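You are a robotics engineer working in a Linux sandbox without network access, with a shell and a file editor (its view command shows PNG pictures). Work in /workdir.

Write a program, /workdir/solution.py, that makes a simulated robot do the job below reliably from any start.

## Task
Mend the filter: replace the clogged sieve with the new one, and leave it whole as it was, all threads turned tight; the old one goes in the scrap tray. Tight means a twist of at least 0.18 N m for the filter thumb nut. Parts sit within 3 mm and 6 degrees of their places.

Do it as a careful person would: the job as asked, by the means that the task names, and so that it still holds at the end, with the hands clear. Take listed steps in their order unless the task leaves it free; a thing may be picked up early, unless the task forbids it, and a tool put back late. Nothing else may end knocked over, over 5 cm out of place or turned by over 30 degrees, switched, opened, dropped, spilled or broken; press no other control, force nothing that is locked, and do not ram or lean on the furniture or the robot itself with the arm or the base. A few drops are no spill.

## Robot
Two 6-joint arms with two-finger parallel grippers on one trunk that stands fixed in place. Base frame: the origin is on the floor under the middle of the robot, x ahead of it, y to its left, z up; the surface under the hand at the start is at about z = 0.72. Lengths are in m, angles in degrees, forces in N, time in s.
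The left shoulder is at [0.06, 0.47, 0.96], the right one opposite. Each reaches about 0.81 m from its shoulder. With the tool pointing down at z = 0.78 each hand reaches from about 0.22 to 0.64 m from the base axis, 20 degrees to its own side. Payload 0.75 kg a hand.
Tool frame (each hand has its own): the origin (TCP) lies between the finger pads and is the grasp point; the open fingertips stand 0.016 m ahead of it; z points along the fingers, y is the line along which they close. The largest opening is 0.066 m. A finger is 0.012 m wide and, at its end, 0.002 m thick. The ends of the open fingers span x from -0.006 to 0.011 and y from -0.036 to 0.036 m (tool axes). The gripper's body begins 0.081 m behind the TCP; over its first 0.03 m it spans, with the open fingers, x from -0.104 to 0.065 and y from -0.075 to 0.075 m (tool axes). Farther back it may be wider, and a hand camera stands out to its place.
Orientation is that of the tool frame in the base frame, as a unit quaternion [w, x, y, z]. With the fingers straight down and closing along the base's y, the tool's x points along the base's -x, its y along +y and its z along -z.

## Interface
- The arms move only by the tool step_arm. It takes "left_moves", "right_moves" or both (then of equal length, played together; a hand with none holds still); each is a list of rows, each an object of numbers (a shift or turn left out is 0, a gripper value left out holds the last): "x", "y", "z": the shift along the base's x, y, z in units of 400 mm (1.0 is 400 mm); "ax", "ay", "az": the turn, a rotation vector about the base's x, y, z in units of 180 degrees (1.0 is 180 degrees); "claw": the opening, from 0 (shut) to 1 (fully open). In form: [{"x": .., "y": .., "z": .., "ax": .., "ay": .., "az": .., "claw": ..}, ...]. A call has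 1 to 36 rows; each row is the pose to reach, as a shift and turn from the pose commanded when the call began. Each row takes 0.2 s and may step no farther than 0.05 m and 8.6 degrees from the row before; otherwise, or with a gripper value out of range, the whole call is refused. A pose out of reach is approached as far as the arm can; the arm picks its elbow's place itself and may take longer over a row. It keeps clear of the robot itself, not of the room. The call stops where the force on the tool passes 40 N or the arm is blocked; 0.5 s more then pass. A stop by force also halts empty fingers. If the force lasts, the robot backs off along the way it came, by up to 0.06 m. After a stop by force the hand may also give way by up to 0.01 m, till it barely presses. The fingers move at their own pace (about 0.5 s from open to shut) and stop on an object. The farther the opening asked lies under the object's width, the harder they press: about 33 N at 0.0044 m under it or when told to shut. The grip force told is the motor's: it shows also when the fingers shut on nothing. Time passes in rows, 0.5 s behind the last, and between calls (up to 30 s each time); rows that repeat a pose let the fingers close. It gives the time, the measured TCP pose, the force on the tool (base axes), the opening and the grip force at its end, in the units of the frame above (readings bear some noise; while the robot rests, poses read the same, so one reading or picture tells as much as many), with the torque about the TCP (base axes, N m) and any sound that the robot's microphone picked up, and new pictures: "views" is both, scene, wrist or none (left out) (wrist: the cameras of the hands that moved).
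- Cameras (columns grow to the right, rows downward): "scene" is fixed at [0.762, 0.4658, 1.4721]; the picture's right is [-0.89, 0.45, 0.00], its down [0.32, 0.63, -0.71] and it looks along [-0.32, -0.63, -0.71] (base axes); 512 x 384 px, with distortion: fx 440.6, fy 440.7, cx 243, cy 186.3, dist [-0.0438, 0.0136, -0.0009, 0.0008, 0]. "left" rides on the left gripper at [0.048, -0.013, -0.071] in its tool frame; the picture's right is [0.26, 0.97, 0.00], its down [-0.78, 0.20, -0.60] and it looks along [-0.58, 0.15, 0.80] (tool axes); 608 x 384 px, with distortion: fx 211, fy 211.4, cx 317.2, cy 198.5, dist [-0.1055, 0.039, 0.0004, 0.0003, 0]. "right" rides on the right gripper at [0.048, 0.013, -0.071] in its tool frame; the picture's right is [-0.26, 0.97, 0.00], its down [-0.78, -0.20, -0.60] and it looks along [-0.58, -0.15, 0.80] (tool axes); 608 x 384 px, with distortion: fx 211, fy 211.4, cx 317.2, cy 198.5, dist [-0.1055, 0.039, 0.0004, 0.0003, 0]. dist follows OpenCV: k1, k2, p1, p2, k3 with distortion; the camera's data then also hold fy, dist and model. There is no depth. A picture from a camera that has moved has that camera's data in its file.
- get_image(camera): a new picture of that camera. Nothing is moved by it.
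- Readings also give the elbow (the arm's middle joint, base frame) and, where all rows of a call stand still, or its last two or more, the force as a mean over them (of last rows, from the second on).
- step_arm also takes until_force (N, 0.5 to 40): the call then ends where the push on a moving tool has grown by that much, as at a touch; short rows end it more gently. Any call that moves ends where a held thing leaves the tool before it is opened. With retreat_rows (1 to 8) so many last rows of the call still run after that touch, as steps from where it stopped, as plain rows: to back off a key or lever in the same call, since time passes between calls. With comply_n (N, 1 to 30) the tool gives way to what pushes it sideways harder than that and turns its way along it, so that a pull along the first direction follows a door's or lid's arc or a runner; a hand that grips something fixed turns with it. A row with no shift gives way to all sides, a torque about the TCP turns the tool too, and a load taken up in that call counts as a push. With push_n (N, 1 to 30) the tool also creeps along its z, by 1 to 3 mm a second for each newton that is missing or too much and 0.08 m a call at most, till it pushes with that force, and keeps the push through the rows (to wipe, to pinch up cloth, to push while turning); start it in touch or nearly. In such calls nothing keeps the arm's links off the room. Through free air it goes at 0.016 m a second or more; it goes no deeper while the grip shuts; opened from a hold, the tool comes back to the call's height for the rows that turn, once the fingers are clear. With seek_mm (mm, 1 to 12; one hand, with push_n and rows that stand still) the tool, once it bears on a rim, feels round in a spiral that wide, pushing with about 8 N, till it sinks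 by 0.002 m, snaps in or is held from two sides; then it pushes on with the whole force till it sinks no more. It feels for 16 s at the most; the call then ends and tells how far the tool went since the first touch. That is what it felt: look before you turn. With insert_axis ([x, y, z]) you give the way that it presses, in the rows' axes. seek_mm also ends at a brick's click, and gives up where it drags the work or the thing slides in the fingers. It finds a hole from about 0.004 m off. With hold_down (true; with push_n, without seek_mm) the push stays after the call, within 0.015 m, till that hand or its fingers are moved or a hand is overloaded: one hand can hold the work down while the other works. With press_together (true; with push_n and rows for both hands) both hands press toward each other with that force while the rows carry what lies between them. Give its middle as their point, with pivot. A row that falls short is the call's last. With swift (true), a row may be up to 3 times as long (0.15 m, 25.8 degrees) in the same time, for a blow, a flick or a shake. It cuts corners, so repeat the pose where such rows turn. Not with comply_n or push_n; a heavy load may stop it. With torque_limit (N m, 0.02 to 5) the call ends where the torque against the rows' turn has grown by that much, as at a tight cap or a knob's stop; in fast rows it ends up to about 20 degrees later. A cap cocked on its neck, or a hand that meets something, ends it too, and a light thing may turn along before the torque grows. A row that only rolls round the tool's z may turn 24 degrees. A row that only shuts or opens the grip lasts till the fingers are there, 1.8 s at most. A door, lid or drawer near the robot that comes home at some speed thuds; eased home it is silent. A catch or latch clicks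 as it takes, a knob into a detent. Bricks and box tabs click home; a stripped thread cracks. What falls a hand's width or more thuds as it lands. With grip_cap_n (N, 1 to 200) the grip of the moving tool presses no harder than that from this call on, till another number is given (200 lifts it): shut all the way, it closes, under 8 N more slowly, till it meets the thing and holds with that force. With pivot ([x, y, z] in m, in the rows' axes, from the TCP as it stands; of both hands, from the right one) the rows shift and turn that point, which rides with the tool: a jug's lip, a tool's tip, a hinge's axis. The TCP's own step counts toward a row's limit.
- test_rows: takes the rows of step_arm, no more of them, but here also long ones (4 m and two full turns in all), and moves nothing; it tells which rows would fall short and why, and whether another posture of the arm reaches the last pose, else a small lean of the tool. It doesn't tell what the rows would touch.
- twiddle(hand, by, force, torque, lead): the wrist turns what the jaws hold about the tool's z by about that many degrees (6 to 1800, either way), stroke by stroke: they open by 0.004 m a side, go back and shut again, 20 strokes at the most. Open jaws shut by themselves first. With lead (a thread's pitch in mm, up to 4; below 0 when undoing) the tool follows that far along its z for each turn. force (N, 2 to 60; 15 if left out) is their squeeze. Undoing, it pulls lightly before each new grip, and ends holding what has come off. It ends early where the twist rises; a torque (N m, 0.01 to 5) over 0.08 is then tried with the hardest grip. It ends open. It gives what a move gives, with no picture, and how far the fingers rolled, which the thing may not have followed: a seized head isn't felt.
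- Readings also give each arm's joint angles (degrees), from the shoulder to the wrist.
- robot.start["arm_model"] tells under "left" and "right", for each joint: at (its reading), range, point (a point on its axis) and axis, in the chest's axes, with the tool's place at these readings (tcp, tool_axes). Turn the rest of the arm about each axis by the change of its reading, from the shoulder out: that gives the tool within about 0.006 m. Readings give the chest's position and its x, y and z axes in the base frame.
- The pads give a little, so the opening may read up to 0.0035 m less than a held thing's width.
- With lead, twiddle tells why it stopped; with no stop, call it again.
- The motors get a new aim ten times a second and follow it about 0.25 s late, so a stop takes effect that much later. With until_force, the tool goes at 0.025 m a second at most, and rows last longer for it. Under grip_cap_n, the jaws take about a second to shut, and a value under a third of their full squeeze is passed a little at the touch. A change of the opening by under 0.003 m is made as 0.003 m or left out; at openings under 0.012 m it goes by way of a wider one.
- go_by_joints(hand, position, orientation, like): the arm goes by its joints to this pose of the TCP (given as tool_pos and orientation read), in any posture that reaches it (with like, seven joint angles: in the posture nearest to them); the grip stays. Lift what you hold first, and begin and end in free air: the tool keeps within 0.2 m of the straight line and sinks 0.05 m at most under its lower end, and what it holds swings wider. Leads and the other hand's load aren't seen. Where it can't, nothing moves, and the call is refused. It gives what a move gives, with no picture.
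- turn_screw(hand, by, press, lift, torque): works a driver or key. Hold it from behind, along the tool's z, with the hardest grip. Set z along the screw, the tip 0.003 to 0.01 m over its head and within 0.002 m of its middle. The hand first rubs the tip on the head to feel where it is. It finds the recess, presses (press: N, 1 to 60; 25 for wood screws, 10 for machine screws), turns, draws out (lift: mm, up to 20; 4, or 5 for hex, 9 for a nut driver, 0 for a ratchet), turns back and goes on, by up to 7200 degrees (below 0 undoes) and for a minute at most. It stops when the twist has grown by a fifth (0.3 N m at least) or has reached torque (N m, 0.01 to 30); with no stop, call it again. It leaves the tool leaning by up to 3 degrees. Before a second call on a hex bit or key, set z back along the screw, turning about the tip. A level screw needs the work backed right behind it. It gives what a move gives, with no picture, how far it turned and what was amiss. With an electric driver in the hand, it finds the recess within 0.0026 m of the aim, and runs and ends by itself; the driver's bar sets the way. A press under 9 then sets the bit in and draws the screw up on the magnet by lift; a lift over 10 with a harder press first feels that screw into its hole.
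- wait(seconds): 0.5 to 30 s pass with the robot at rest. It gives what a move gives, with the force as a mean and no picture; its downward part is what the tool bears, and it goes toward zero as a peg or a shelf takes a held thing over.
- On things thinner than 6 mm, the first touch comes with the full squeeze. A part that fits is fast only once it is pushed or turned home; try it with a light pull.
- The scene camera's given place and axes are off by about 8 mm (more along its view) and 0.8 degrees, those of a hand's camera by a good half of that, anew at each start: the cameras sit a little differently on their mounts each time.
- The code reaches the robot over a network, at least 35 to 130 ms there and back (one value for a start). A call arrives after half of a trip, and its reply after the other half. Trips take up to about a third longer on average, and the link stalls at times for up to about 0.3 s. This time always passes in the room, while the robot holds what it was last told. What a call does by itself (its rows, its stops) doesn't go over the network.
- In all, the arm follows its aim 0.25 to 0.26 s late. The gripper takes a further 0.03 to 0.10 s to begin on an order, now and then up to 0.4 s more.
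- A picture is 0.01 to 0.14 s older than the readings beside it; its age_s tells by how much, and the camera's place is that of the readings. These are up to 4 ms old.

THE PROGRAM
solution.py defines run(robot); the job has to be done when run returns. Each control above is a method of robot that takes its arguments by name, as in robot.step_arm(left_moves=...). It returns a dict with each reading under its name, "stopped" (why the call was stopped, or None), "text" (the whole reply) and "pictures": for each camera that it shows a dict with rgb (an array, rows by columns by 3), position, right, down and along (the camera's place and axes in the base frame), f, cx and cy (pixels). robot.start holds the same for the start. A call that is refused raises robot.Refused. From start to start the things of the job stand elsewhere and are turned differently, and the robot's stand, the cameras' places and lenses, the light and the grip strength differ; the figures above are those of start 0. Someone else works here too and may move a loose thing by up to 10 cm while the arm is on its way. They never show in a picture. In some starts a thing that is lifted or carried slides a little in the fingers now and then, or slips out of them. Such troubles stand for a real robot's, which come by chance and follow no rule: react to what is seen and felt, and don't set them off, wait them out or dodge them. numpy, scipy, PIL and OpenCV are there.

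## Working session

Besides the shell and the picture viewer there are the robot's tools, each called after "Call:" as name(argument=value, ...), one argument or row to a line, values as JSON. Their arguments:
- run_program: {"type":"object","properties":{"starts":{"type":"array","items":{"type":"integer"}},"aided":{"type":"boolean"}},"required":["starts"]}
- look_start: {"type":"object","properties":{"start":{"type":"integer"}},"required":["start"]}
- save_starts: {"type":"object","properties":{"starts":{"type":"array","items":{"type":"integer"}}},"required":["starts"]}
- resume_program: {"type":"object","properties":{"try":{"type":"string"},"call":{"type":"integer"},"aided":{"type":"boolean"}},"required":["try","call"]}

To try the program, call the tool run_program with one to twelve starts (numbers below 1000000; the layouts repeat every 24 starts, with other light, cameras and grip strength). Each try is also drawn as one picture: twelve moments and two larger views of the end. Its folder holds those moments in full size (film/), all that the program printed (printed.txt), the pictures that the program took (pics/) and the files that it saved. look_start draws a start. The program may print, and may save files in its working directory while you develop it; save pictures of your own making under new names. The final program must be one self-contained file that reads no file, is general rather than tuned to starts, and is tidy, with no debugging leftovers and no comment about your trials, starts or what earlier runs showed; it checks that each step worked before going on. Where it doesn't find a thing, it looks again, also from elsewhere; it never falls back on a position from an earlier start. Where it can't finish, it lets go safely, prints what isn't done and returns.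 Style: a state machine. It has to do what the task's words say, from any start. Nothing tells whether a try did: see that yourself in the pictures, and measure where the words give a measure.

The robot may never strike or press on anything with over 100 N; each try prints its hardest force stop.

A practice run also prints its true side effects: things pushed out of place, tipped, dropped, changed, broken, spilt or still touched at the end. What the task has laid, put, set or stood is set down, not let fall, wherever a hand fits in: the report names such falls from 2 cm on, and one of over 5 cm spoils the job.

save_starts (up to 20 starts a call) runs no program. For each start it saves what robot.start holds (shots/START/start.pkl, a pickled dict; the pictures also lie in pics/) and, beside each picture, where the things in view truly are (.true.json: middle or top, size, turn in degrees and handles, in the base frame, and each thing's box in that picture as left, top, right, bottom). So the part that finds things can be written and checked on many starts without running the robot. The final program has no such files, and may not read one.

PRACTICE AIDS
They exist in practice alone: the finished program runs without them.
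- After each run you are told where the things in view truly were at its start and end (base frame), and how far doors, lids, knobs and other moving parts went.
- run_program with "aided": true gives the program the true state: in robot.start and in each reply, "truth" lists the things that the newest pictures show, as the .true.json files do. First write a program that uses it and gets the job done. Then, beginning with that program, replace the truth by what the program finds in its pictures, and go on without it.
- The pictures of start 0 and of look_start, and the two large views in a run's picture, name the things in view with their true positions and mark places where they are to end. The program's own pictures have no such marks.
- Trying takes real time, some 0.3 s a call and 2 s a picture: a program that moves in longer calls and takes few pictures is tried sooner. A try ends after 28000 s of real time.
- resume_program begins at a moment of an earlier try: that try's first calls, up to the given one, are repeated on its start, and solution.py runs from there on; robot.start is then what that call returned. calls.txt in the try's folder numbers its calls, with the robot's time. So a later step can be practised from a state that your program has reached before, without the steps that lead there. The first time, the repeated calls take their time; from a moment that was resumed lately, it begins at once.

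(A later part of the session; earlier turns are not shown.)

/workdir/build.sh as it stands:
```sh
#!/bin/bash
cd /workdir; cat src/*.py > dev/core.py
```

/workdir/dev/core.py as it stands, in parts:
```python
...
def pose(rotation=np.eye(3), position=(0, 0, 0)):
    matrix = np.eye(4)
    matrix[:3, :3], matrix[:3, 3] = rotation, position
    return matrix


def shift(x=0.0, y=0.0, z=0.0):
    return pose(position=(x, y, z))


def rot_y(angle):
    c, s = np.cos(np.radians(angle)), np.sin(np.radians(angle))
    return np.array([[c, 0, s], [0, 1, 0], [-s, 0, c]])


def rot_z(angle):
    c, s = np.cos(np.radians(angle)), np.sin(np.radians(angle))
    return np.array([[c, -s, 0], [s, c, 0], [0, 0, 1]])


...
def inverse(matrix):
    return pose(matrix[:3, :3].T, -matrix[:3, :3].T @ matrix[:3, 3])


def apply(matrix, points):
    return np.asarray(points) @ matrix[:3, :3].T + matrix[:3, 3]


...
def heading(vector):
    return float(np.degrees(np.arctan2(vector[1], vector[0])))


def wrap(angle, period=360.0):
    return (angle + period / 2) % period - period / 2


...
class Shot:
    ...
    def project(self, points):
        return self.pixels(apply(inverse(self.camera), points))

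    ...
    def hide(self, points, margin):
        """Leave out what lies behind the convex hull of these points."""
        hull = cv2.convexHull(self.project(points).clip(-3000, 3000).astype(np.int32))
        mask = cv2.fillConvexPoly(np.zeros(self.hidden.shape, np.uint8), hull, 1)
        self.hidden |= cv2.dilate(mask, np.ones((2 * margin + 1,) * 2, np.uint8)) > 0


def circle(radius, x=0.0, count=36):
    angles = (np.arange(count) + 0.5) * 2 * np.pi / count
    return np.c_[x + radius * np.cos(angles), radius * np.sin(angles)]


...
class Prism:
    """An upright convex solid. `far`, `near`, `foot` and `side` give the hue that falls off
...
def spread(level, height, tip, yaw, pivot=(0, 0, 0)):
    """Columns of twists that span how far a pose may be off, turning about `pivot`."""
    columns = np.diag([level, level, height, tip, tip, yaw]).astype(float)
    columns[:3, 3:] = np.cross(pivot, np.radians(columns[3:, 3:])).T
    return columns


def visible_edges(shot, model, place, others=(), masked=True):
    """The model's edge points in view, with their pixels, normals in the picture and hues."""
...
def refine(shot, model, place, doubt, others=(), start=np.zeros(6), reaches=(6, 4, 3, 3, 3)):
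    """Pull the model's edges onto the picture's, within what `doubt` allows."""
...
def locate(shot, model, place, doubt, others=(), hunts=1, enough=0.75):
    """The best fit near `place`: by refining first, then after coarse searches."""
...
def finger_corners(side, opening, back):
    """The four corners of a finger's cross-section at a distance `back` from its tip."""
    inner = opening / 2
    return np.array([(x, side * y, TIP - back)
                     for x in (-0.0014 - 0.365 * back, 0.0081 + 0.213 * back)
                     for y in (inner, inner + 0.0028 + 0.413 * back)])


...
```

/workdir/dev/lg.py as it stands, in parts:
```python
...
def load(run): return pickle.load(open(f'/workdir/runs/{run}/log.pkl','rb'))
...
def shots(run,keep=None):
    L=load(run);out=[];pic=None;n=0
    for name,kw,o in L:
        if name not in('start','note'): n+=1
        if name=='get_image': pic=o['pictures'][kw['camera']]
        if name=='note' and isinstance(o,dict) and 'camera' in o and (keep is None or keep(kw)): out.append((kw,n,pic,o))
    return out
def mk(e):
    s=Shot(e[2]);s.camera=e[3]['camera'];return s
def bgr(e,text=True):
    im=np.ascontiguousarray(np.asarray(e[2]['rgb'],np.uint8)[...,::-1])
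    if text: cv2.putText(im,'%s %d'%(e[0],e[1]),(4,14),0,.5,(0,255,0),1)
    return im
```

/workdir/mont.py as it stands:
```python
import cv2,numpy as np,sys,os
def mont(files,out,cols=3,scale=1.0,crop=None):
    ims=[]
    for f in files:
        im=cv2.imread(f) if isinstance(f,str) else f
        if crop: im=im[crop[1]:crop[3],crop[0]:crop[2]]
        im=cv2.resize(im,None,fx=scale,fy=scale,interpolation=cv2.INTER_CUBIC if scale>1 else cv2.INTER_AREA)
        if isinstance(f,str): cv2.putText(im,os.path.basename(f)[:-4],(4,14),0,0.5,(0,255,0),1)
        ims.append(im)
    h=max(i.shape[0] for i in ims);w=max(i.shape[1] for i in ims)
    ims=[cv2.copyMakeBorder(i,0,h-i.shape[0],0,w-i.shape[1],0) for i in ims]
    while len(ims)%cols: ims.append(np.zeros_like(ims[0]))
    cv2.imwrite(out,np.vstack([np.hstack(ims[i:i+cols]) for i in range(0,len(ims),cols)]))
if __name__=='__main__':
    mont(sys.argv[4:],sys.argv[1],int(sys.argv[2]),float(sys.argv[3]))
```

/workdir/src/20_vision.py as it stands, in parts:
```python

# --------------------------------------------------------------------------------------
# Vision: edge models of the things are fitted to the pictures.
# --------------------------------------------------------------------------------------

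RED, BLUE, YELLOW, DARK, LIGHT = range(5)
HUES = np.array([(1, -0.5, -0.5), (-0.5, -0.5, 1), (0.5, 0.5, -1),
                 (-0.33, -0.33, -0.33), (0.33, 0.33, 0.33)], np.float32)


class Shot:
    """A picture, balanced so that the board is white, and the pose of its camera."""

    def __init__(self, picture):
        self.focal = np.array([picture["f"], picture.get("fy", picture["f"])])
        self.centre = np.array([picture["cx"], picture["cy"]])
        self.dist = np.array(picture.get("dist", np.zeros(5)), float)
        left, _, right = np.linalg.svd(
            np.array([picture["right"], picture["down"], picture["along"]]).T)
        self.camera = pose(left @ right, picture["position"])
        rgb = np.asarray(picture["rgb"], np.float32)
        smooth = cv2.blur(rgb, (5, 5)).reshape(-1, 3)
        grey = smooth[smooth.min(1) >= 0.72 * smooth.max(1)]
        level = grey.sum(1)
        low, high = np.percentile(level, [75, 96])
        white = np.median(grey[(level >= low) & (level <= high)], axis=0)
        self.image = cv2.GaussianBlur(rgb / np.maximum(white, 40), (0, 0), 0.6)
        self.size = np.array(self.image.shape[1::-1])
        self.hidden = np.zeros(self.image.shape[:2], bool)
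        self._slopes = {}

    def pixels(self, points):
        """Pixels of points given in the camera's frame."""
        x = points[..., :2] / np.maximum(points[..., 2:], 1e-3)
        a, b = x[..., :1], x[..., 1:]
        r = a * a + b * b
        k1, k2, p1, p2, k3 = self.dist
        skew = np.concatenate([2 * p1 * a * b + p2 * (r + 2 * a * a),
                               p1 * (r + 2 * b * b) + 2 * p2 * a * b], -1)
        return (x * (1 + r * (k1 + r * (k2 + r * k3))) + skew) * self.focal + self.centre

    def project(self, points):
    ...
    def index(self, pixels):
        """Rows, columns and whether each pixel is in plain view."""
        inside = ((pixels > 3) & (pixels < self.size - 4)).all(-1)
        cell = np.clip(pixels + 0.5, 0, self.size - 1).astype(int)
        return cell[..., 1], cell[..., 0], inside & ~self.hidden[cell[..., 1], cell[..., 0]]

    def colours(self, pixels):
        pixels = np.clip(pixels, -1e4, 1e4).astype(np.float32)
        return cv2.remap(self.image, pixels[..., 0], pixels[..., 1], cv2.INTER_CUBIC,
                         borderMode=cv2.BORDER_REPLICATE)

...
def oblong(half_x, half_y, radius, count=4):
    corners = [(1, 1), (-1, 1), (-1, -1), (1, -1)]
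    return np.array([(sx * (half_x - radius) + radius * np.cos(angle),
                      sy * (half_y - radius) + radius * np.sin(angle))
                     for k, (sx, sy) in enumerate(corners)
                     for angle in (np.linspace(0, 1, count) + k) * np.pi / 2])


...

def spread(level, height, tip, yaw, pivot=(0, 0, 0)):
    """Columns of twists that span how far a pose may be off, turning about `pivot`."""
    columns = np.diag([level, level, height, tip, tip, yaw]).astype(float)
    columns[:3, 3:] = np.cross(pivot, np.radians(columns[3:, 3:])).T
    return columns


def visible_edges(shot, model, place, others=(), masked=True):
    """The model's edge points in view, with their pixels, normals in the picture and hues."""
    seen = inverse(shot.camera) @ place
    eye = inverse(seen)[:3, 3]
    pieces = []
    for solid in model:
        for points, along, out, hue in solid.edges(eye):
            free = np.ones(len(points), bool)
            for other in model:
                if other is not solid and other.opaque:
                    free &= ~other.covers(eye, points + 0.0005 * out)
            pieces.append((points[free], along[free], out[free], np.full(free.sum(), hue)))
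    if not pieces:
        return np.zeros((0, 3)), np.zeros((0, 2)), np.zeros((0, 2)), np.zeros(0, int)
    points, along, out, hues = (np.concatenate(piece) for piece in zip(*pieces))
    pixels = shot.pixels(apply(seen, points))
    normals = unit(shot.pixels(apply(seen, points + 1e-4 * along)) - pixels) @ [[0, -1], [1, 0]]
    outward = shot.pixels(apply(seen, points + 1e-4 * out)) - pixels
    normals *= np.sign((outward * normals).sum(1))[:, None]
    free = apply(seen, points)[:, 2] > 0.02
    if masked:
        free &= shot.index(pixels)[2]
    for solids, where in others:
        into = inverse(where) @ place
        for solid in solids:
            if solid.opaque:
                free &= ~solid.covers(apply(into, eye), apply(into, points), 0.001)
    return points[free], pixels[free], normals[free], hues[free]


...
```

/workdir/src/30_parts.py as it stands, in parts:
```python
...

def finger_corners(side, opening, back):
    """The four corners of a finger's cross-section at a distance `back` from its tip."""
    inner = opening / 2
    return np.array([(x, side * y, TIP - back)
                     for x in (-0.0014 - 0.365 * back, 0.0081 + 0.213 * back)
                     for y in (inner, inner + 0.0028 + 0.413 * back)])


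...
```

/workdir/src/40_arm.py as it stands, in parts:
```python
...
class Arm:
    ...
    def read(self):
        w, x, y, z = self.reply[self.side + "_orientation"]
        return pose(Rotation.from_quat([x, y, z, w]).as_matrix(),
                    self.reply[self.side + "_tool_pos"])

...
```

View /workdir/tmp/c.png

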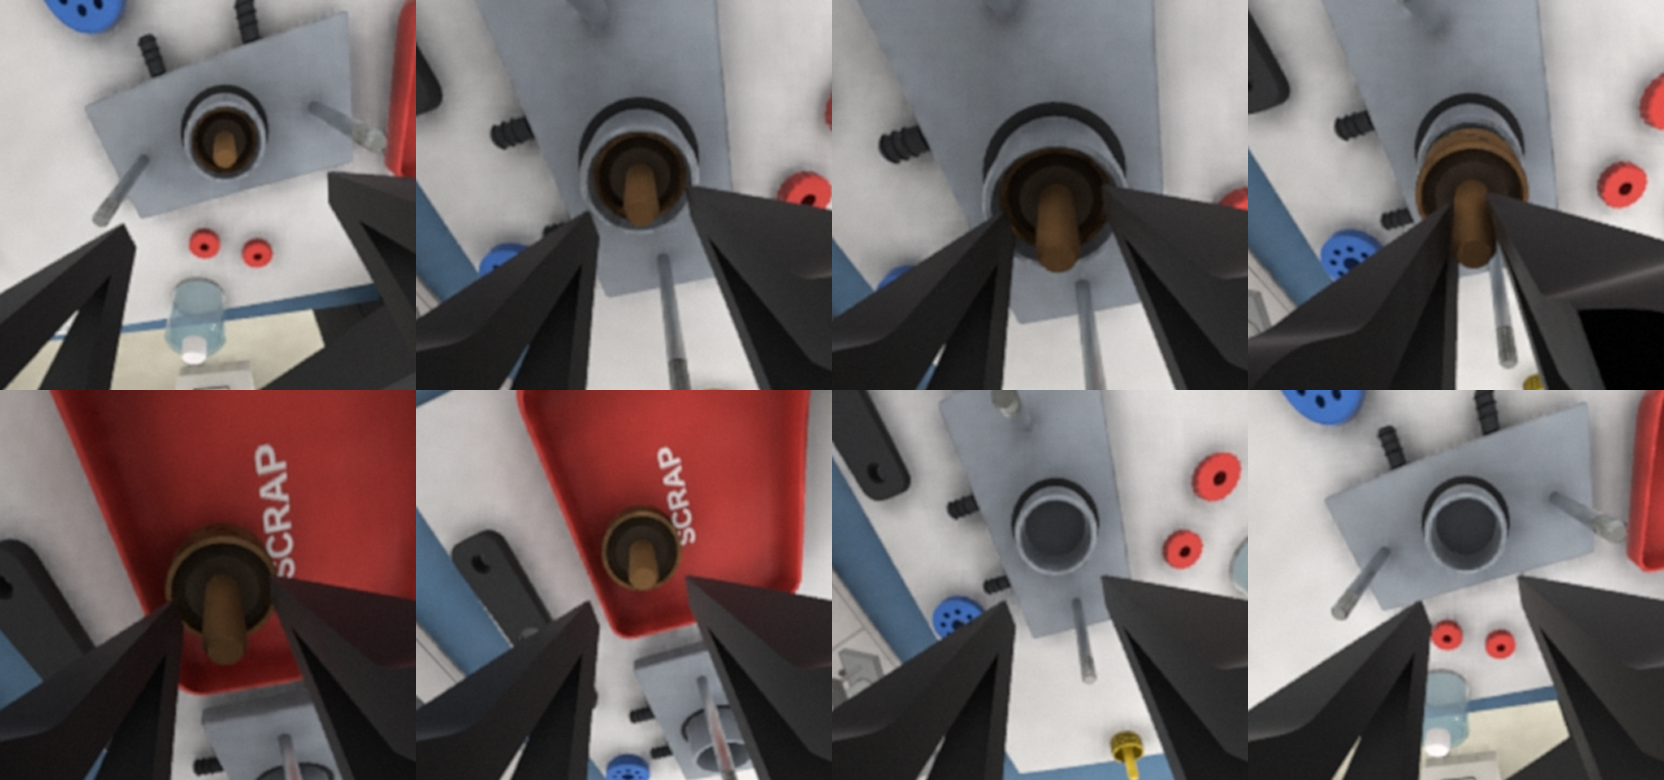

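```bash
cd /workdir && cat >> dev/lg.py <<'EOF'
def draw(im,shot,model,place,others=(),scale=1,col=(0,255,0)):
    p,px,n,h=visible_edges(shot,model,place,others)
    for a in px: cv2.circle(im,(int((a[0]+.5)*scale),int((a[1]+.5)*scale)),1,col,-1)
    return im
def masked(e):
    s=mk(e);o=e[3]
    for side in(-1,1): s.hide(apply(o['tool'],np.concatenate([finger_corners(side,o['opening'],b) for b in(0,.03,.06)])),4)
    return s
def crop(e,shot,model,place,others=(),half=70,scale=3):
    im=cv2.resize(bgr(e,False),None,fx=scale,fy=scale,interpolation=cv2.INTER_CUBIC);draw(im,shot,model,place,others,scale)
    c=shot.project(apply(place,(0,0,.02))).astype(int);c=np.clip(c,half,shot.size-half)
    return im[(c[1]-half)*scale:(c[1]+half)*scale,(c[0]-half)*scale:(c[0]+half)*scale].copy()
def tune(build,x,cases,steps,rounds=2):
    x=np.array(x,float)
    def score(x):
        m=build(*x);F=[refine(s,m,P,D,O,reaches=(4,3,3)) for s,P,D,O in cases];return np.mean([f.quality for f in F]),F
    best,F=score(x)
    for r in range(rounds):
        for k,st in enumerate(steps):
            if not st: continue
            for sg in(1,-1):
                while True:
                    y=x.copy();y[k]+=sg*st/(1+r);b,G=score(y)
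                    if b>best+1e-4: x,best,F=y,b,G
                    else: break
    print((x*1e3).round(1),round(best,3),[round(f.quality,2) for f in F]);return x,F
EOF
cat > tmp/m1.py <<'EOF'
import sys;sys.path.insert(0,'/workdir/dev');sys.path.insert(0,'/workdir')
from lg import *
from mont import mont
S=shots('018_start13',lambda t:t!='track');H=[o for n,k,o in load('018_start13') if n=='note' and k=='H'][0]
M={i:masked(S[i]) for i in range(len(S))};ims=[]
at=lambda x,y,z=0:H@shift(x,y,z)
D=spread(.002,.0003,.1,.3);D1=spread(.003,.0003,.1,.1)
def show(ids,model,F,n=2,half=70):
    for i,f in list(zip(ids,F))[:n]: ims.append(cv2.resize(crop(S[i],M[i],model,f.pose,half=half),(420,420)))
cup=lambda rg,hg,ro,ri,h:PLATE+STUDS+[Prism(circle(rg),.014,hg,far=DARK,near=DARK,step=.002),Prism(circle(ro),hg,h,far=LIGHT,foot=LIGHT,step=.002),Prism(circle(ri),h-1e-4,h,far=DARK,near=DARK,opaque=False,step=.002)]
ids=[44,45,46,35,36,37];x,F=tune(cup,[.0295,.016,.024,.0215,.039],[(M[i],H,D,()) for i in ids],[.0005,.001,.0005,.0005,.001]);show(ids,cup(*x),F)
ring=lambda r,b,h:[Prism(circle(r),b,h,far=BLUE,foot=BLUE,side=BLUE,step=.002)]
ids=[29,32,30,26,27,28,33,34];x,F=tune(ring,[.0233,0,.016],[(M[i],at(0,0,.039) if i<32 else at(-.05,.1),D1,()) for i in ids],[.0003,.001,.001]);show(ids,ring(*x),F)
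sv=lambda r,h,rs,hs:[Prism(circle(r),0,h,far=YELLOW,foot=YELLOW,side=YELLOW,step=.002),Prism(circle(rs,0,16),h,hs,far=YELLOW,side=YELLOW,step=.002)]
P=H@inverse(pose(rot_z(-130),(.377,-.117,.728)))@shift(.542,.103,.728)
ids=[25,8,17,27,7,16,26];cases=[(M[i],locate(M[i],sv(.02,.022,.006,.054),P,spread(.008,.001,.1,.1),hunts=2).pose,D1,()) for i in ids]
print([c[1][:3,3] for c in cases])
x,F=tune(sv,[.02,.022,.006,.054],cases,[.0003,.001,.0003,.001]);show(ids,sv(*x),F,half=50)
dome=lambda r,b,h,rk,hk:[Prism(circle(r),b,h,far=BLUE,foot=BLUE,side=BLUE,opaque=False,step=.002),Prism(circle(rk),.06,hk,far=RED,foot=RED,side=RED,step=.002)]
ids=[22,23,24,25];x,F=tune(dome,[.0275,.008,.056,.011,.075],[(M[i],at(-.075,-.155),D1,()) for i in ids],[.0005,.001,.001,.0003,.001]);show(ids,dome(*x),F)
ids=[19,20,16,17,18];x,F=tune(dome,x,[(M[i],at(0,0,.016),D1,()) for i in ids],[0]*5);show(ids,dome(*x),F,1)
ids=[21];x,F=tune(dome,x,[(M[i],S[i][3]['tool']@pose(rot_y(180),(0,0,.079)),D1,()) for i in ids],[0]*5);show(ids,dome(*x),F,1)
nut=lambda r,b,h:[Prism(circle(r),b,h,far=RED,foot=RED,side=RED,step=.002)]
ids=[1,2,3,4];x,F=tune(nut,[.0137,.0045,.0136],[(M[i],at(0,-.11),D1,()) for i in ids],[.0002,.0005,.0005]);show(ids,nut(*x),F,half=45)
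mont(ims,'tmp/a.png',4)
EOF
time python3 tmp/m1.py
```

```text
[30.  14.5 25.2 21.2 41.5] 0.682 [0.74, 0.65, 0.67, 0.73, 0.64, 0.67]
[23.2  7.5 16. ] 0.927 [0.95, 0.86, 0.95, 0.91, 0.93, 0.94, 0.92, 0.95]
[array([0.5282, 0.1222, 0.7273]), array([0.5275, 0.1235, 0.7266]), array([0.527 , 0.123 , 0.7268]), array([0.5279, 0.124 , 0.7266]), array([0.5293, 0.1246, 0.7273]), array([0.5297, 0.1248, 0.7273]), array([0.53  , 0.1254, 0.7273])]
[19.1 22.   5.7 52. ] 0.893 [0.85, 0.88, 0.9, 0.88, 0.9, 0.9, 0.92]
[28.  10.  56.  10.8 74. ] 0.401 [0.41, 0.35, 0.43, 0.42]
[28.  10.  56.  10.8 74. ] 0.304 [0.29, 0.33, 0.28, 0.33, 0.29]
[28.  10.  56.  10.8 74. ] 0.328 [0.33]
[13.3  4.5 13.6] 0.894 [0.9, 0.94, 0.84, 0.9]
real	0m7.667s
user	0m7.340s
sys	0m0.427s
```

View /workdir/tmp/a.png

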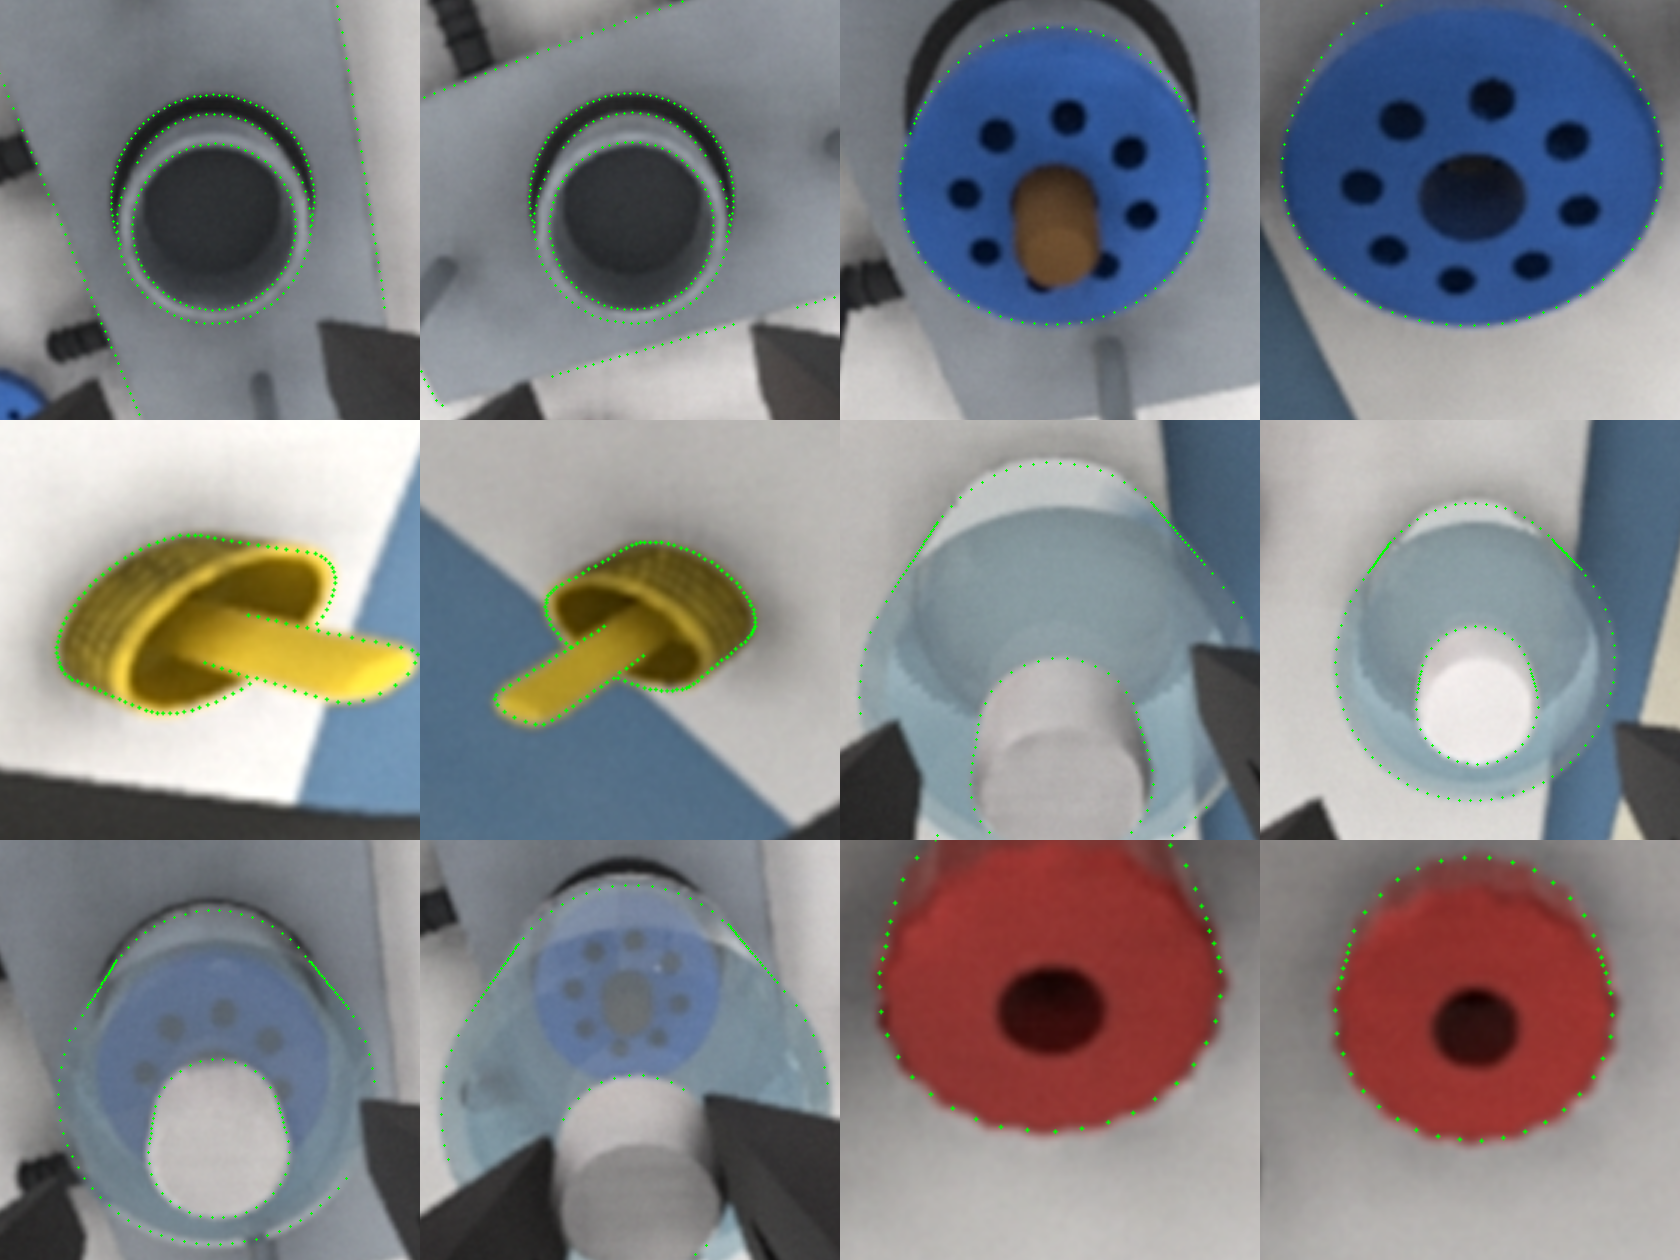

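```bash
cd /workdir && python3 - <<'EOF'
s=open('src/20_vision.py').read()
s=s.replace('''RED, BLUE, YELLOW, DARK, LIGHT = range(5)
HUES = np.array([(1, -0.5, -0.5), (-0.5, -0.5, 1), (0.5, 0.5, -1),
                 (-0.33, -0.33, -0.33), (0.33, 0.33, 0.33)], np.float32)''',
'''RED, CYAN, BLUE, YELLOW, DARK, LIGHT, CREAM = range(7)
HUES = np.array([(1, -0.5, -0.5), (-1, 0.5, 0.5), (-0.5, -0.5, 1), (0.5, 0.5, -1),
                 (-0.33, -0.33, -0.33), (0.33, 0.33, 0.33), (1.5, 0, -0.6)], np.float32)''')
a=s.index('def spread(');b=s.index('def visible_edges')
s=s[:a]+'''def spread(shifts, turns, frame=np.eye(4)):
    """Columns of twists that span how far a pose may be off along and about `frame`'s axes."""
    columns = np.zeros((6, 6))
    columns[:3, :3] = frame[:3, :3] * shifts
    columns[3:, 3:] = frame[:3, :3] * turns
    columns[:3, 3:] = np.cross(frame[:3, 3], np.radians(columns[3:, 3:]).T).T
    return columns


'''+s[b:]
s+='''

# --------------------------------------------------------------------------------------
# Search: the pictures' colours are laid out on a level plane and matched with outlines.
# --------------------------------------------------------------------------------------

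def ramp(values, low, high):
    return np.clip((values - low) / (high - low), 0, 1)


def likeness(colours, name):
    """How much each colour is like the named one, from 0 to 1."""
    level = colours.mean(-1)
    r, g, b = np.moveaxis(colours, -1, 0) / (3 * level + 0.15)
    if name == "red":
        return ramp(r - np.maximum(g, b), 0.1, 0.2) * ramp(g - b, 0.14, 0.08)
    if name == "yellow":
        return ramp(np.minimum(r, g) - b, 0.1, 0.18) * ramp(r - g, 0.16, 0.1)
    if name == "brown":
        return ramp(g - b, 0.03, 0.07) * ramp(r - g, 0.03, 0.07) * ramp(level, 0.7, 0.55)
    if name == "blue":
        return ramp(b - g, 0.12, 0.2)
    if name == "table":
        return ramp(b - r, 0.07, 0.14)
    if name == "glass":
        return ramp(g - r, 0.012, 0.035) * ramp(b - r, 0.15, 0.11) * ramp(level, 0.45, 0.6)
    neutral = ramp(np.ptp([r, g, b], axis=0), 0.1, 0.05)
    if name == "black":
        return ramp(level, 0.5, 0.35) * neutral
    return ramp(level, 0.5, 0.7) * neutral


class Plan:
    """A square grid of cells round a point, seen from above."""

    def __init__(self, middle, half, cell):
        self.cell = cell
        steps = np.arange(-half, half + cell / 2, cell)
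        self.xy = np.asarray(middle)[:2] + np.stack(np.meshgrid(steps, steps), -1)

    def paint(self, shots, height, name):
        """Likeness to a colour of what the pictures show at each cell, and where they show it."""
        total, count = np.zeros((2,) + self.xy.shape[:2], np.float32)
        points = np.concatenate([self.xy, np.full(total.shape + (1,), height)], -1)
        for shot in shots:
            seen = apply(inverse(shot.camera), points)
            pixels = shot.pixels(seen).clip(-1e4, 1e4)
            shown = shot.index(pixels)[2] & (seen[..., 2] > 0.02)
            total += shown * likeness(shot.colours(pixels).clip(0), name)
            count += shown
        return total / np.maximum(count, 1), count > 0

    def peaks(self, scores, yaws, height, count, apart=0.02):
        """The best poses, with their scores, in a stack of one score map for each yaw."""
        best, which, found = np.max(scores, 0), np.argmax(scores, 0), []
        for _ in range(count):
            at = np.unravel_index(best.argmax(), best.shape)
            found.append((float(best[at]), pose(rot_z(yaws[which[at]]), (*self.xy[at], height))))
            best[np.linalg.norm(self.xy - self.xy[at], axis=-1) < apart] = -9
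        return found

    def match(self, inside, outside, block, band, yaws):
        """Score maps for a block's outline, with `inside` in it and `outside` in a band round it."""
        half = self.cell * np.ceil((np.hypot(block.half_x, block.half_y) + band) / self.cell)
        xy = Plan((0, 0), half, self.cell).xy
        scores = []
        for yaw in yaws:
            gap = block.level_gap(xy @ rot_z(yaw)[:2, :2])
            masks = (gap < 0) & (gap > -3 * band), (gap > 0) & (gap < band)
            scores.append(sum(cv2.filter2D(evidence.astype(np.float32), -1, mask / mask.sum(),
                                           borderType=cv2.BORDER_CONSTANT)
                              for evidence, mask in zip((inside, outside), masks)) / 2)
        return np.array(scores)
'''
open('src/20_vision.py','w').write(s)

s=open('src/30_parts.py').read()
a=s.index('def finger_corners')
s='''

# --------------------------------------------------------------------------------------
# The things. Each has its origin in the middle of its foot.
# --------------------------------------------------------------------------------------

BOARD_TOP, TABLE_TOP = 0.728, 0.72
STUD_X, STUD_TOP = 0.06, 0.105
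TIP = 0.016                                 # the fingertips stand this far ahead of the TCP


@dataclass
class Block:
    """An upright box with round corners: the room that a thing takes."""
    half_x: float
    half_y: float
    radius: float
    bottom: float
    top: float
    x: float = 0.0

    def level_gap(self, xy):
        over = np.abs(xy - (self.x, 0)) - (self.half_x - self.radius, self.half_y - self.radius)
        return (np.linalg.norm(np.maximum(over, 0), axis=-1)
                + np.minimum(over.max(-1), 0) - self.radius)

    def gap(self, points):
        level = self.level_gap(points[..., :2])
        height = np.maximum(points[..., 2] - self.top, self.bottom - points[..., 2])
        return np.where((level > 0) & (height > 0), np.hypot(level, height),
                        np.maximum(level, height))

    def points(self):
        xy = np.stack(np.meshgrid(*(np.linspace(-half, half, int(half / 0.004) + 2)
                                    for half in (self.half_x, self.half_y))), -1).reshape(-1, 2)
        xy = np.r_[xy[self.level_gap(xy + (self.x, 0)) < 1e-6],
                   oblong(self.half_x, self.half_y, self.radius)] + (self.x, 0)
        return np.concatenate([np.c_[xy, np.full(len(xy), z)] for z in (self.bottom, self.top)])


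def drum(radius, bottom, top, x=0.0):
    return Block(radius, radius, radius, bottom, top, x)


def hole(radius, height, hue):
    return Prism(circle(radius, count=24), height - 1e-4, height, far=hue, near=hue, opaque=False)


def moved(model, x=0.0, z=0.0):
    return [Prism(s.outline + (x, 0), s.bottom + z, s.top + z, s.far, s.near, s.foot, s.side,
                  s.opaque, s.step) for s in model]


@dataclass
class Kind:
    model: list             # its edges
    bulk: list              # the room that it takes
    colour: str
    patch: float            # the height at which its colour fills its outline
    width: float = 0.0      # between the fingers
    tips: float = 0.0       # the height of the fingertips when it is held
    gates: tuple = ()       # heights over the board at which its foot enters something
    seat: float = 0.0       # the height of its foot over the board when it is fitted

    @property
    def round(self):
        return self.bulk[0].half_x == self.bulk[0].half_y

    @property
    def top(self):
        return max(block.top for block in self.bulk)


def sieve(colour):
    return Kind([Prism(circle(0.0193), 0, 0.022, far=YELLOW, foot=YELLOW, side=YELLOW),
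                 Prism(circle(0.0058, count=16), 0.022, 0.0525, far=YELLOW, side=YELLOW)],
                [drum(0.02, 0, 0.023), drum(0.006, 0, 0.054)], colour, 0.018,
                width=0.012, tips=0.031, gates=(0.0415,), seat=0.016)


OLD_SIEVE, NEW_SIEVE = sieve("brown"), sieve("yellow")
RING = Kind([Prism(circle(0.0232), 0.006, 0.016, far=BLUE, foot=BLUE, side=BLUE),
             hole(0.0074, 0.016, YELLOW)],
            [drum(0.0235, 0, 0.016)], "blue", 0.014,
            width=0.047, tips=0.0045, gates=(0.070, 0.0415), seat=0.039)
DOME = Kind([Prism(circle(0.0283, count=24), 0, 0.056, foot=LIGHT, opaque=False, step=0.01),
             Prism(circle(0.0108), 0.06, 0.0745, far=CREAM, foot=CREAM, side=CREAM)],
            [drum(0.0285, 0, 0.06), drum(0.011, 0, 0.076)], "glass", 0.04,
            width=0.022, tips=0.063, gates=(0.070, 0.055, 0.0415), seat=0.016)
BAR = Kind([Prism(oblong(0.0748, 0.0158, 0.010), 0.0016, 0.0112, far=DARK, foot=DARK)],
           [Block(0.075, 0.016, 0.01, 0, 0.012)], "black", 0.01,
           width=0.032, tips=0.003, gates=(STUD_TOP, 0.092), seat=0.076)
NUT = Kind([Prism(circle(0.0135), 0.0045, 0.0138, far=RED, foot=RED, side=RED),
            hole(0.0047, 0.015, CYAN)],
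           [drum(0.014, 0, 0.015)], "red", 0.012,
           width=0.028, tips=0.004, gates=(STUD_TOP,), seat=0.088)
TRAY = Kind([Prism(oblong(0.0645, 0.0545, 0.012), 0.02, 0.025, far=RED, near=RED, opaque=False)],
            [Block(0.065, 0.055, 0.012, 0, 0.025)], "red", 0.022)
TRAY_FLOOR = 0.004
BOARD = Block(0.29, 0.16, 0.001, -0.008, 0)

PLATE = [Prism(oblong(0.0849, 0.0449, 0.002, 2), 0, 0.014, far=DARK)]
STUDS = [Prism(circle(0.004, x, 12), 0.014, STUD_TOP) for x in (-STUD_X, STUD_X)]
CUP = [Prism(circle(0.030), 0.014, 0.0146, far=DARK, near=DARK),
       Prism(circle(0.0252), 0.0146, 0.0415, far=LIGHT, foot=LIGHT), hole(0.0212, 0.0415, DARK)]
HOUSING_BULK = [Block(0.085, 0.045, 0.002, 0, 0.014), Block(0.036, 0.068, 0.002, 0, 0.014),
                drum(0.0255, 0, 0.0415), drum(0.004, 0, STUD_TOP, -STUD_X),
                drum(0.004, 0, STUD_TOP, STUD_X)]
WHOLE = (PLATE + STUDS + [Prism(circle(0.0285), 0.016, 0.070),
                          Prism(circle(0.0109), 0.076, 0.090, far=LIGHT)]
         + moved(BAR.model, z=BAR.seat) + moved(NUT.model, -STUD_X, NUT.seat)
         + moved(NUT.model, STUD_X, NUT.seat))


def spot_filter(shot, middle, half):
    """Likely poses of the whole filter: two red nuts on a black bar with a white knob."""
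    plan, yaws, scores = Plan(middle, half, 0.003), np.arange(0, 180, 5), []
    maps = {name: cv2.GaussianBlur(plan.paint([shot], BOARD_TOP + 0.093, name)[0], (0, 0), 1.3)
            for name in ("red", "black", "white")}
    marks = [("red", -0.06), ("black", -0.03), ("white", 0.0), ("black", 0.03), ("red", 0.06)]
    for yaw in yaws:
        along = rot_z(yaw)[:2, :1] / plan.cell
        scores.append(np.prod([0.1 + cv2.warpAffine(maps[name], np.c_[np.eye(2), -x * along],
                                                    maps[name].shape) for name, x in marks], 0))
    return plan.peaks(scores, yaws, BOARD_TOP, 3, 0.04)


def spot_board(shots, housing):
    """The white board under the housing; its y points away from the robot."""
    plan, yaws = Plan(housing[:3, 3], 0.48, 0.005), np.arange(-180, 0, 1.5)
    white = plan.paint(shots, BOARD_TOP - 0.002, "white")[0]
    table = plan.paint(shots, BOARD_TOP - 0.002, "table")[0]
    scores = plan.match(white - table, table - 0.5 * white, BOARD, 0.014, yaws)
    for yaw, score in zip(yaws, scores):
        score[BOARD.level_gap((housing[:2, 3] - plan.xy) @ rot_z(yaw)[:2, :2]) > -0.03] = -9
    return plan.peaks(scores, yaws, BOARD_TOP, 1)[0]


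def spot(shots, kind, middle, half, allowed):
    """Likely poses of a thing that stands on the board, where `allowed` admits them."""
    plan = Plan(middle, half, min(kind.bulk[0].half_y / 8, 0.004))
    colour, shown = plan.paint(shots, BOARD_TOP + kind.patch, kind.colour)
    yaws = [0] if kind.round else np.arange(0, 180, 5)
    scores = plan.match(np.where(shown, 1.6 * colour, 0.4), shown * -0.8 * colour + 0.4,
                        kind.bulk[0], 0.6 * kind.bulk[0].half_y, yaws)
    return plan.peaks(np.where(allowed(plan.xy), scores, -9), yaws, BOARD_TOP, 3)


'''+s[a:]
open('src/30_parts.py','w').write(s)
EOF
./build.sh; cat > tmp/f1.py <<'EOF'
import sys,json,glob,time;sys.path.insert(0,'/workdir/dev');sys.path.insert(0,'/workdir')
from lg import *
np.set_printoptions(precision=3)
for st in range(24):
    d=pickle.load(open(f'shots/{st}/start.pkl','rb'));T={}
    for f in glob.glob(f'shots/{st}/pics/*.true.json'):
        for t in json.load(open(f))['things']:
            if 'centre' in t: T[t['name']]=t
    s=Shot(d['pictures']['scene']);t0=time.time()
    def err(P,n,per=180):
        if n not in T: return '?'
        return '%3.0f/%2.0f'%(np.linalg.norm(P[:2,3]-T[n]['centre'][:2])*1e3,abs(wrap(heading(P[:3,0])-T[n]['yaw'],per)) if per else 0)
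    C=spot_filter(s,(.48,.03),.42);H=pose(rot_z(T['filter dome']['yaw']),T['filter dome']['centre'][:2]+[.728])
    sc,B=spot_board([s],H);ok=lambda xy:BOARD.level_gap((xy-B[:2,3])@B[:2,:2])<0
    tr=spot([s],TRAY,B[:3,3],.36,ok);sv=spot([s],NEW_SIEVE,B[:3,3],.36,ok)
    print(st,'H',['%.2f %s'%(c,err(P,'filter dome')) for c,P in C[:2]],'B %.2f'%sc,err(B,'filter service board',360),'tray %.2f'%tr[0][0],err(tr[0][1],'scrap tray'),'sv %.2f %.2f'%(sv[0][0],sv[1][0]),err(sv[0][1],'new sieve',0),'%.1fs'%(time.time()-t0),np.array(d['left_tool_pos']),np.array(d['right_tool_pos']))
EOF
python3 tmp/f1.py
```

```text
0 H ['1.27  22/ 2', '0.11 185/33'] B 0.77  16/ 0 tray 0.91  30/ 1 sv 0.92 0.45  19/ 0 2.0s [0.348 0.059 1.015] [ 0.381 -0.306  1.051]
1 H ['1.43  29/ 0', '0.09 289/30'] B 0.81  27/ 1 tray 0.93  32/ 5 sv 0.87 0.67  30/ 0 1.6s [0.324 0.143 0.995] [ 0.314 -0.162  1.084]
2 H ['1.22  17/ 2', '0.10 371/27'] B 0.73   9/ 2 tray 0.93  37/ 0 sv 0.93 0.44  11/ 0 1.6s [0.344 0.079 1.   ] [ 0.402 -0.217  1.003]
3 H ['1.23  10/ 4', '0.10  40/51'] B 0.69   2/ 0 tray 0.85  16/ 3 sv 0.86 0.68   3/ 0 1.7s [0.327 0.261 1.075] [ 0.281 -0.064  1.075]
4 H ['1.44  13/ 3', '0.06 238/57'] B 0.62   1/ 1 tray 0.85   4/ 1 sv 0.92 0.55   4/ 0 1.7s [0.352 0.018 0.955] [ 0.401 -0.393  1.004]
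5 H ['1.47  15/ 3', '0.10  98/ 2'] B 0.74  15/ 1 tray 0.95  10/ 1 sv 0.84 0.72  16/ 0 1.7s [0.351 0.033 0.994] [ 0.414 -0.376  1.045]
6 H ['1.31   8/ 2', '0.09 279/48'] B 0.78   6/ 0 tray 0.92   9/ 3 sv 0.86 0.58   9/ 0 1.7s [0.284 0.056 1.041] [ 0.348 -0.23   0.989]
7 H ['1.24  12/ 2', '0.03 105/38'] B 0.74   9/ 0 tray 0.96  12/ 0 sv 0.87 0.42   7/ 0 2.0s [0.438 0.273 0.994] [ 0.343 -0.082  0.991]
8 H ['1.29  14/ 2', '0.04 216/77'] B 0.63  23/ 0 tray 0.94  11/ 3 sv 0.83 0.81  15/ 0 1.7s [0.339 0.1   1.01 ] [ 0.355 -0.22   1.073]
9 H ['1.51   3/ 1', '0.10 167/79'] B 0.75   8/ 0 tray 0.90  12/ 1 sv 0.90 0.55   1/ 0 1.6s [0.338 0.102 1.004] [ 0.382 -0.275  1.072]
10 H ['1.34  16/ 4', '0.05 279/ 6'] B 0.72  15/ 0 tray 0.89  10/ 2 sv 0.85 0.65  21/ 0 1.6s [0.282 0.064 1.064] [ 0.351 -0.227  1.074]
11 H ['1.32  15/ 2', '0.11  25/43'] B 0.72  17/ 0 tray 0.90  17/ 3 sv 0.87 0.63  11/ 0 1.7s [0.436 0.303 1.007] [ 0.28  -0.069  1.071]
12 H ['1.56   5/ 2', '0.27 108/33'] B 0.67   1/ 1 tray 0.93   8/ 3 sv 0.84 0.74   6/ 0 1.6s [0.35  0.229 1.042] [ 0.338 -0.099  1.013]
13 H ['1.35  16/ 5', '0.12 133/ 0'] B 0.63  19/ 0 tray 0.75  19/ 3 sv 0.84 0.81  29/ 0 1.6s [ 0.288 -0.016  0.955] [ 0.375 -0.379  1.051]
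14 H ['1.43   8/ 6', '0.05 226/54'] B 0.78   8/ 0 tray 0.95  10/ 2 sv 0.95 0.45  10/ 0 1.6s [0.281 0.069 1.056] [ 0.413 -0.292  0.994]
15 H ['1.27   3/ 7', '0.07 113/43'] B 0.65   5/ 1 tray 0.87   6/ 4 sv 0.88 0.52   4/ 0 1.6s [0.444 0.314 1.032] [ 0.35  -0.034  1.   ]
16 H ['1.54  21/ 0', '0.25 130/40'] B 0.78  17/ 1 tray 0.94  17/ 3 sv 0.84 0.76  37/ 0 1.7s [0.359 0.297 1.045] [ 0.339 -0.097  1.016]
17 H ['1.47  14/ 3', '0.10 101/17'] B 0.68  17/ 2 tray 0.95  12/ 2 sv 0.86 0.68  19/ 0 1.6s [0.338 0.103 1.019] [ 0.448 -0.368  0.996]
18 H ['1.50  17/ 2', '0.03 165/33'] B 0.82  15/ 0 tray 0.93  24/ 1 sv 0.90 0.54  16/ 0 1.6s [0.285 0.045 1.044] [ 0.336 -0.249  1.045]
19 H ['1.56   6/ 2', '0.06 197/ 8'] B 0.72   7/ 0 tray 0.92   8/ 1 sv 0.90 0.51   4/ 0 1.6s [0.347 0.063 1.012] [ 0.418 -0.239  0.996]
20 H ['1.23  35/ 2', '0.32 145/ 3'] B 0.60  45/ 0 tray 0.85  28/ 0 sv 0.83 0.68  56/ 0 2.0s [0.35  0.039 0.98 ] [ 0.342 -0.24   1.073]
21 H ['1.45   3/ 0', '0.17  46/60'] B 0.64   8/ 0 tray 0.91  11/ 6 sv 0.85 0.70  16/ 0 1.6s [0.407 0.239 0.988] [ 0.347 -0.053  1.008]
22 H ['1.47   8/ 3', '0.06  98/12'] B 0.59  21/ 1 tray 0.95   5/ 4 sv 0.76 0.52   8/ 0 1.6s [0.349 0.049 0.956] [ 0.367 -0.327  0.988]
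23 H ['1.54  14/ 1', '0.08 181/59'] B 0.78  12/ 1 tray 0.87  30/ 4 sv 0.90 0.49  15/ 0 1.6s [0.334 0.116 1.025] [ 0.377 -0.234  1.056]
```

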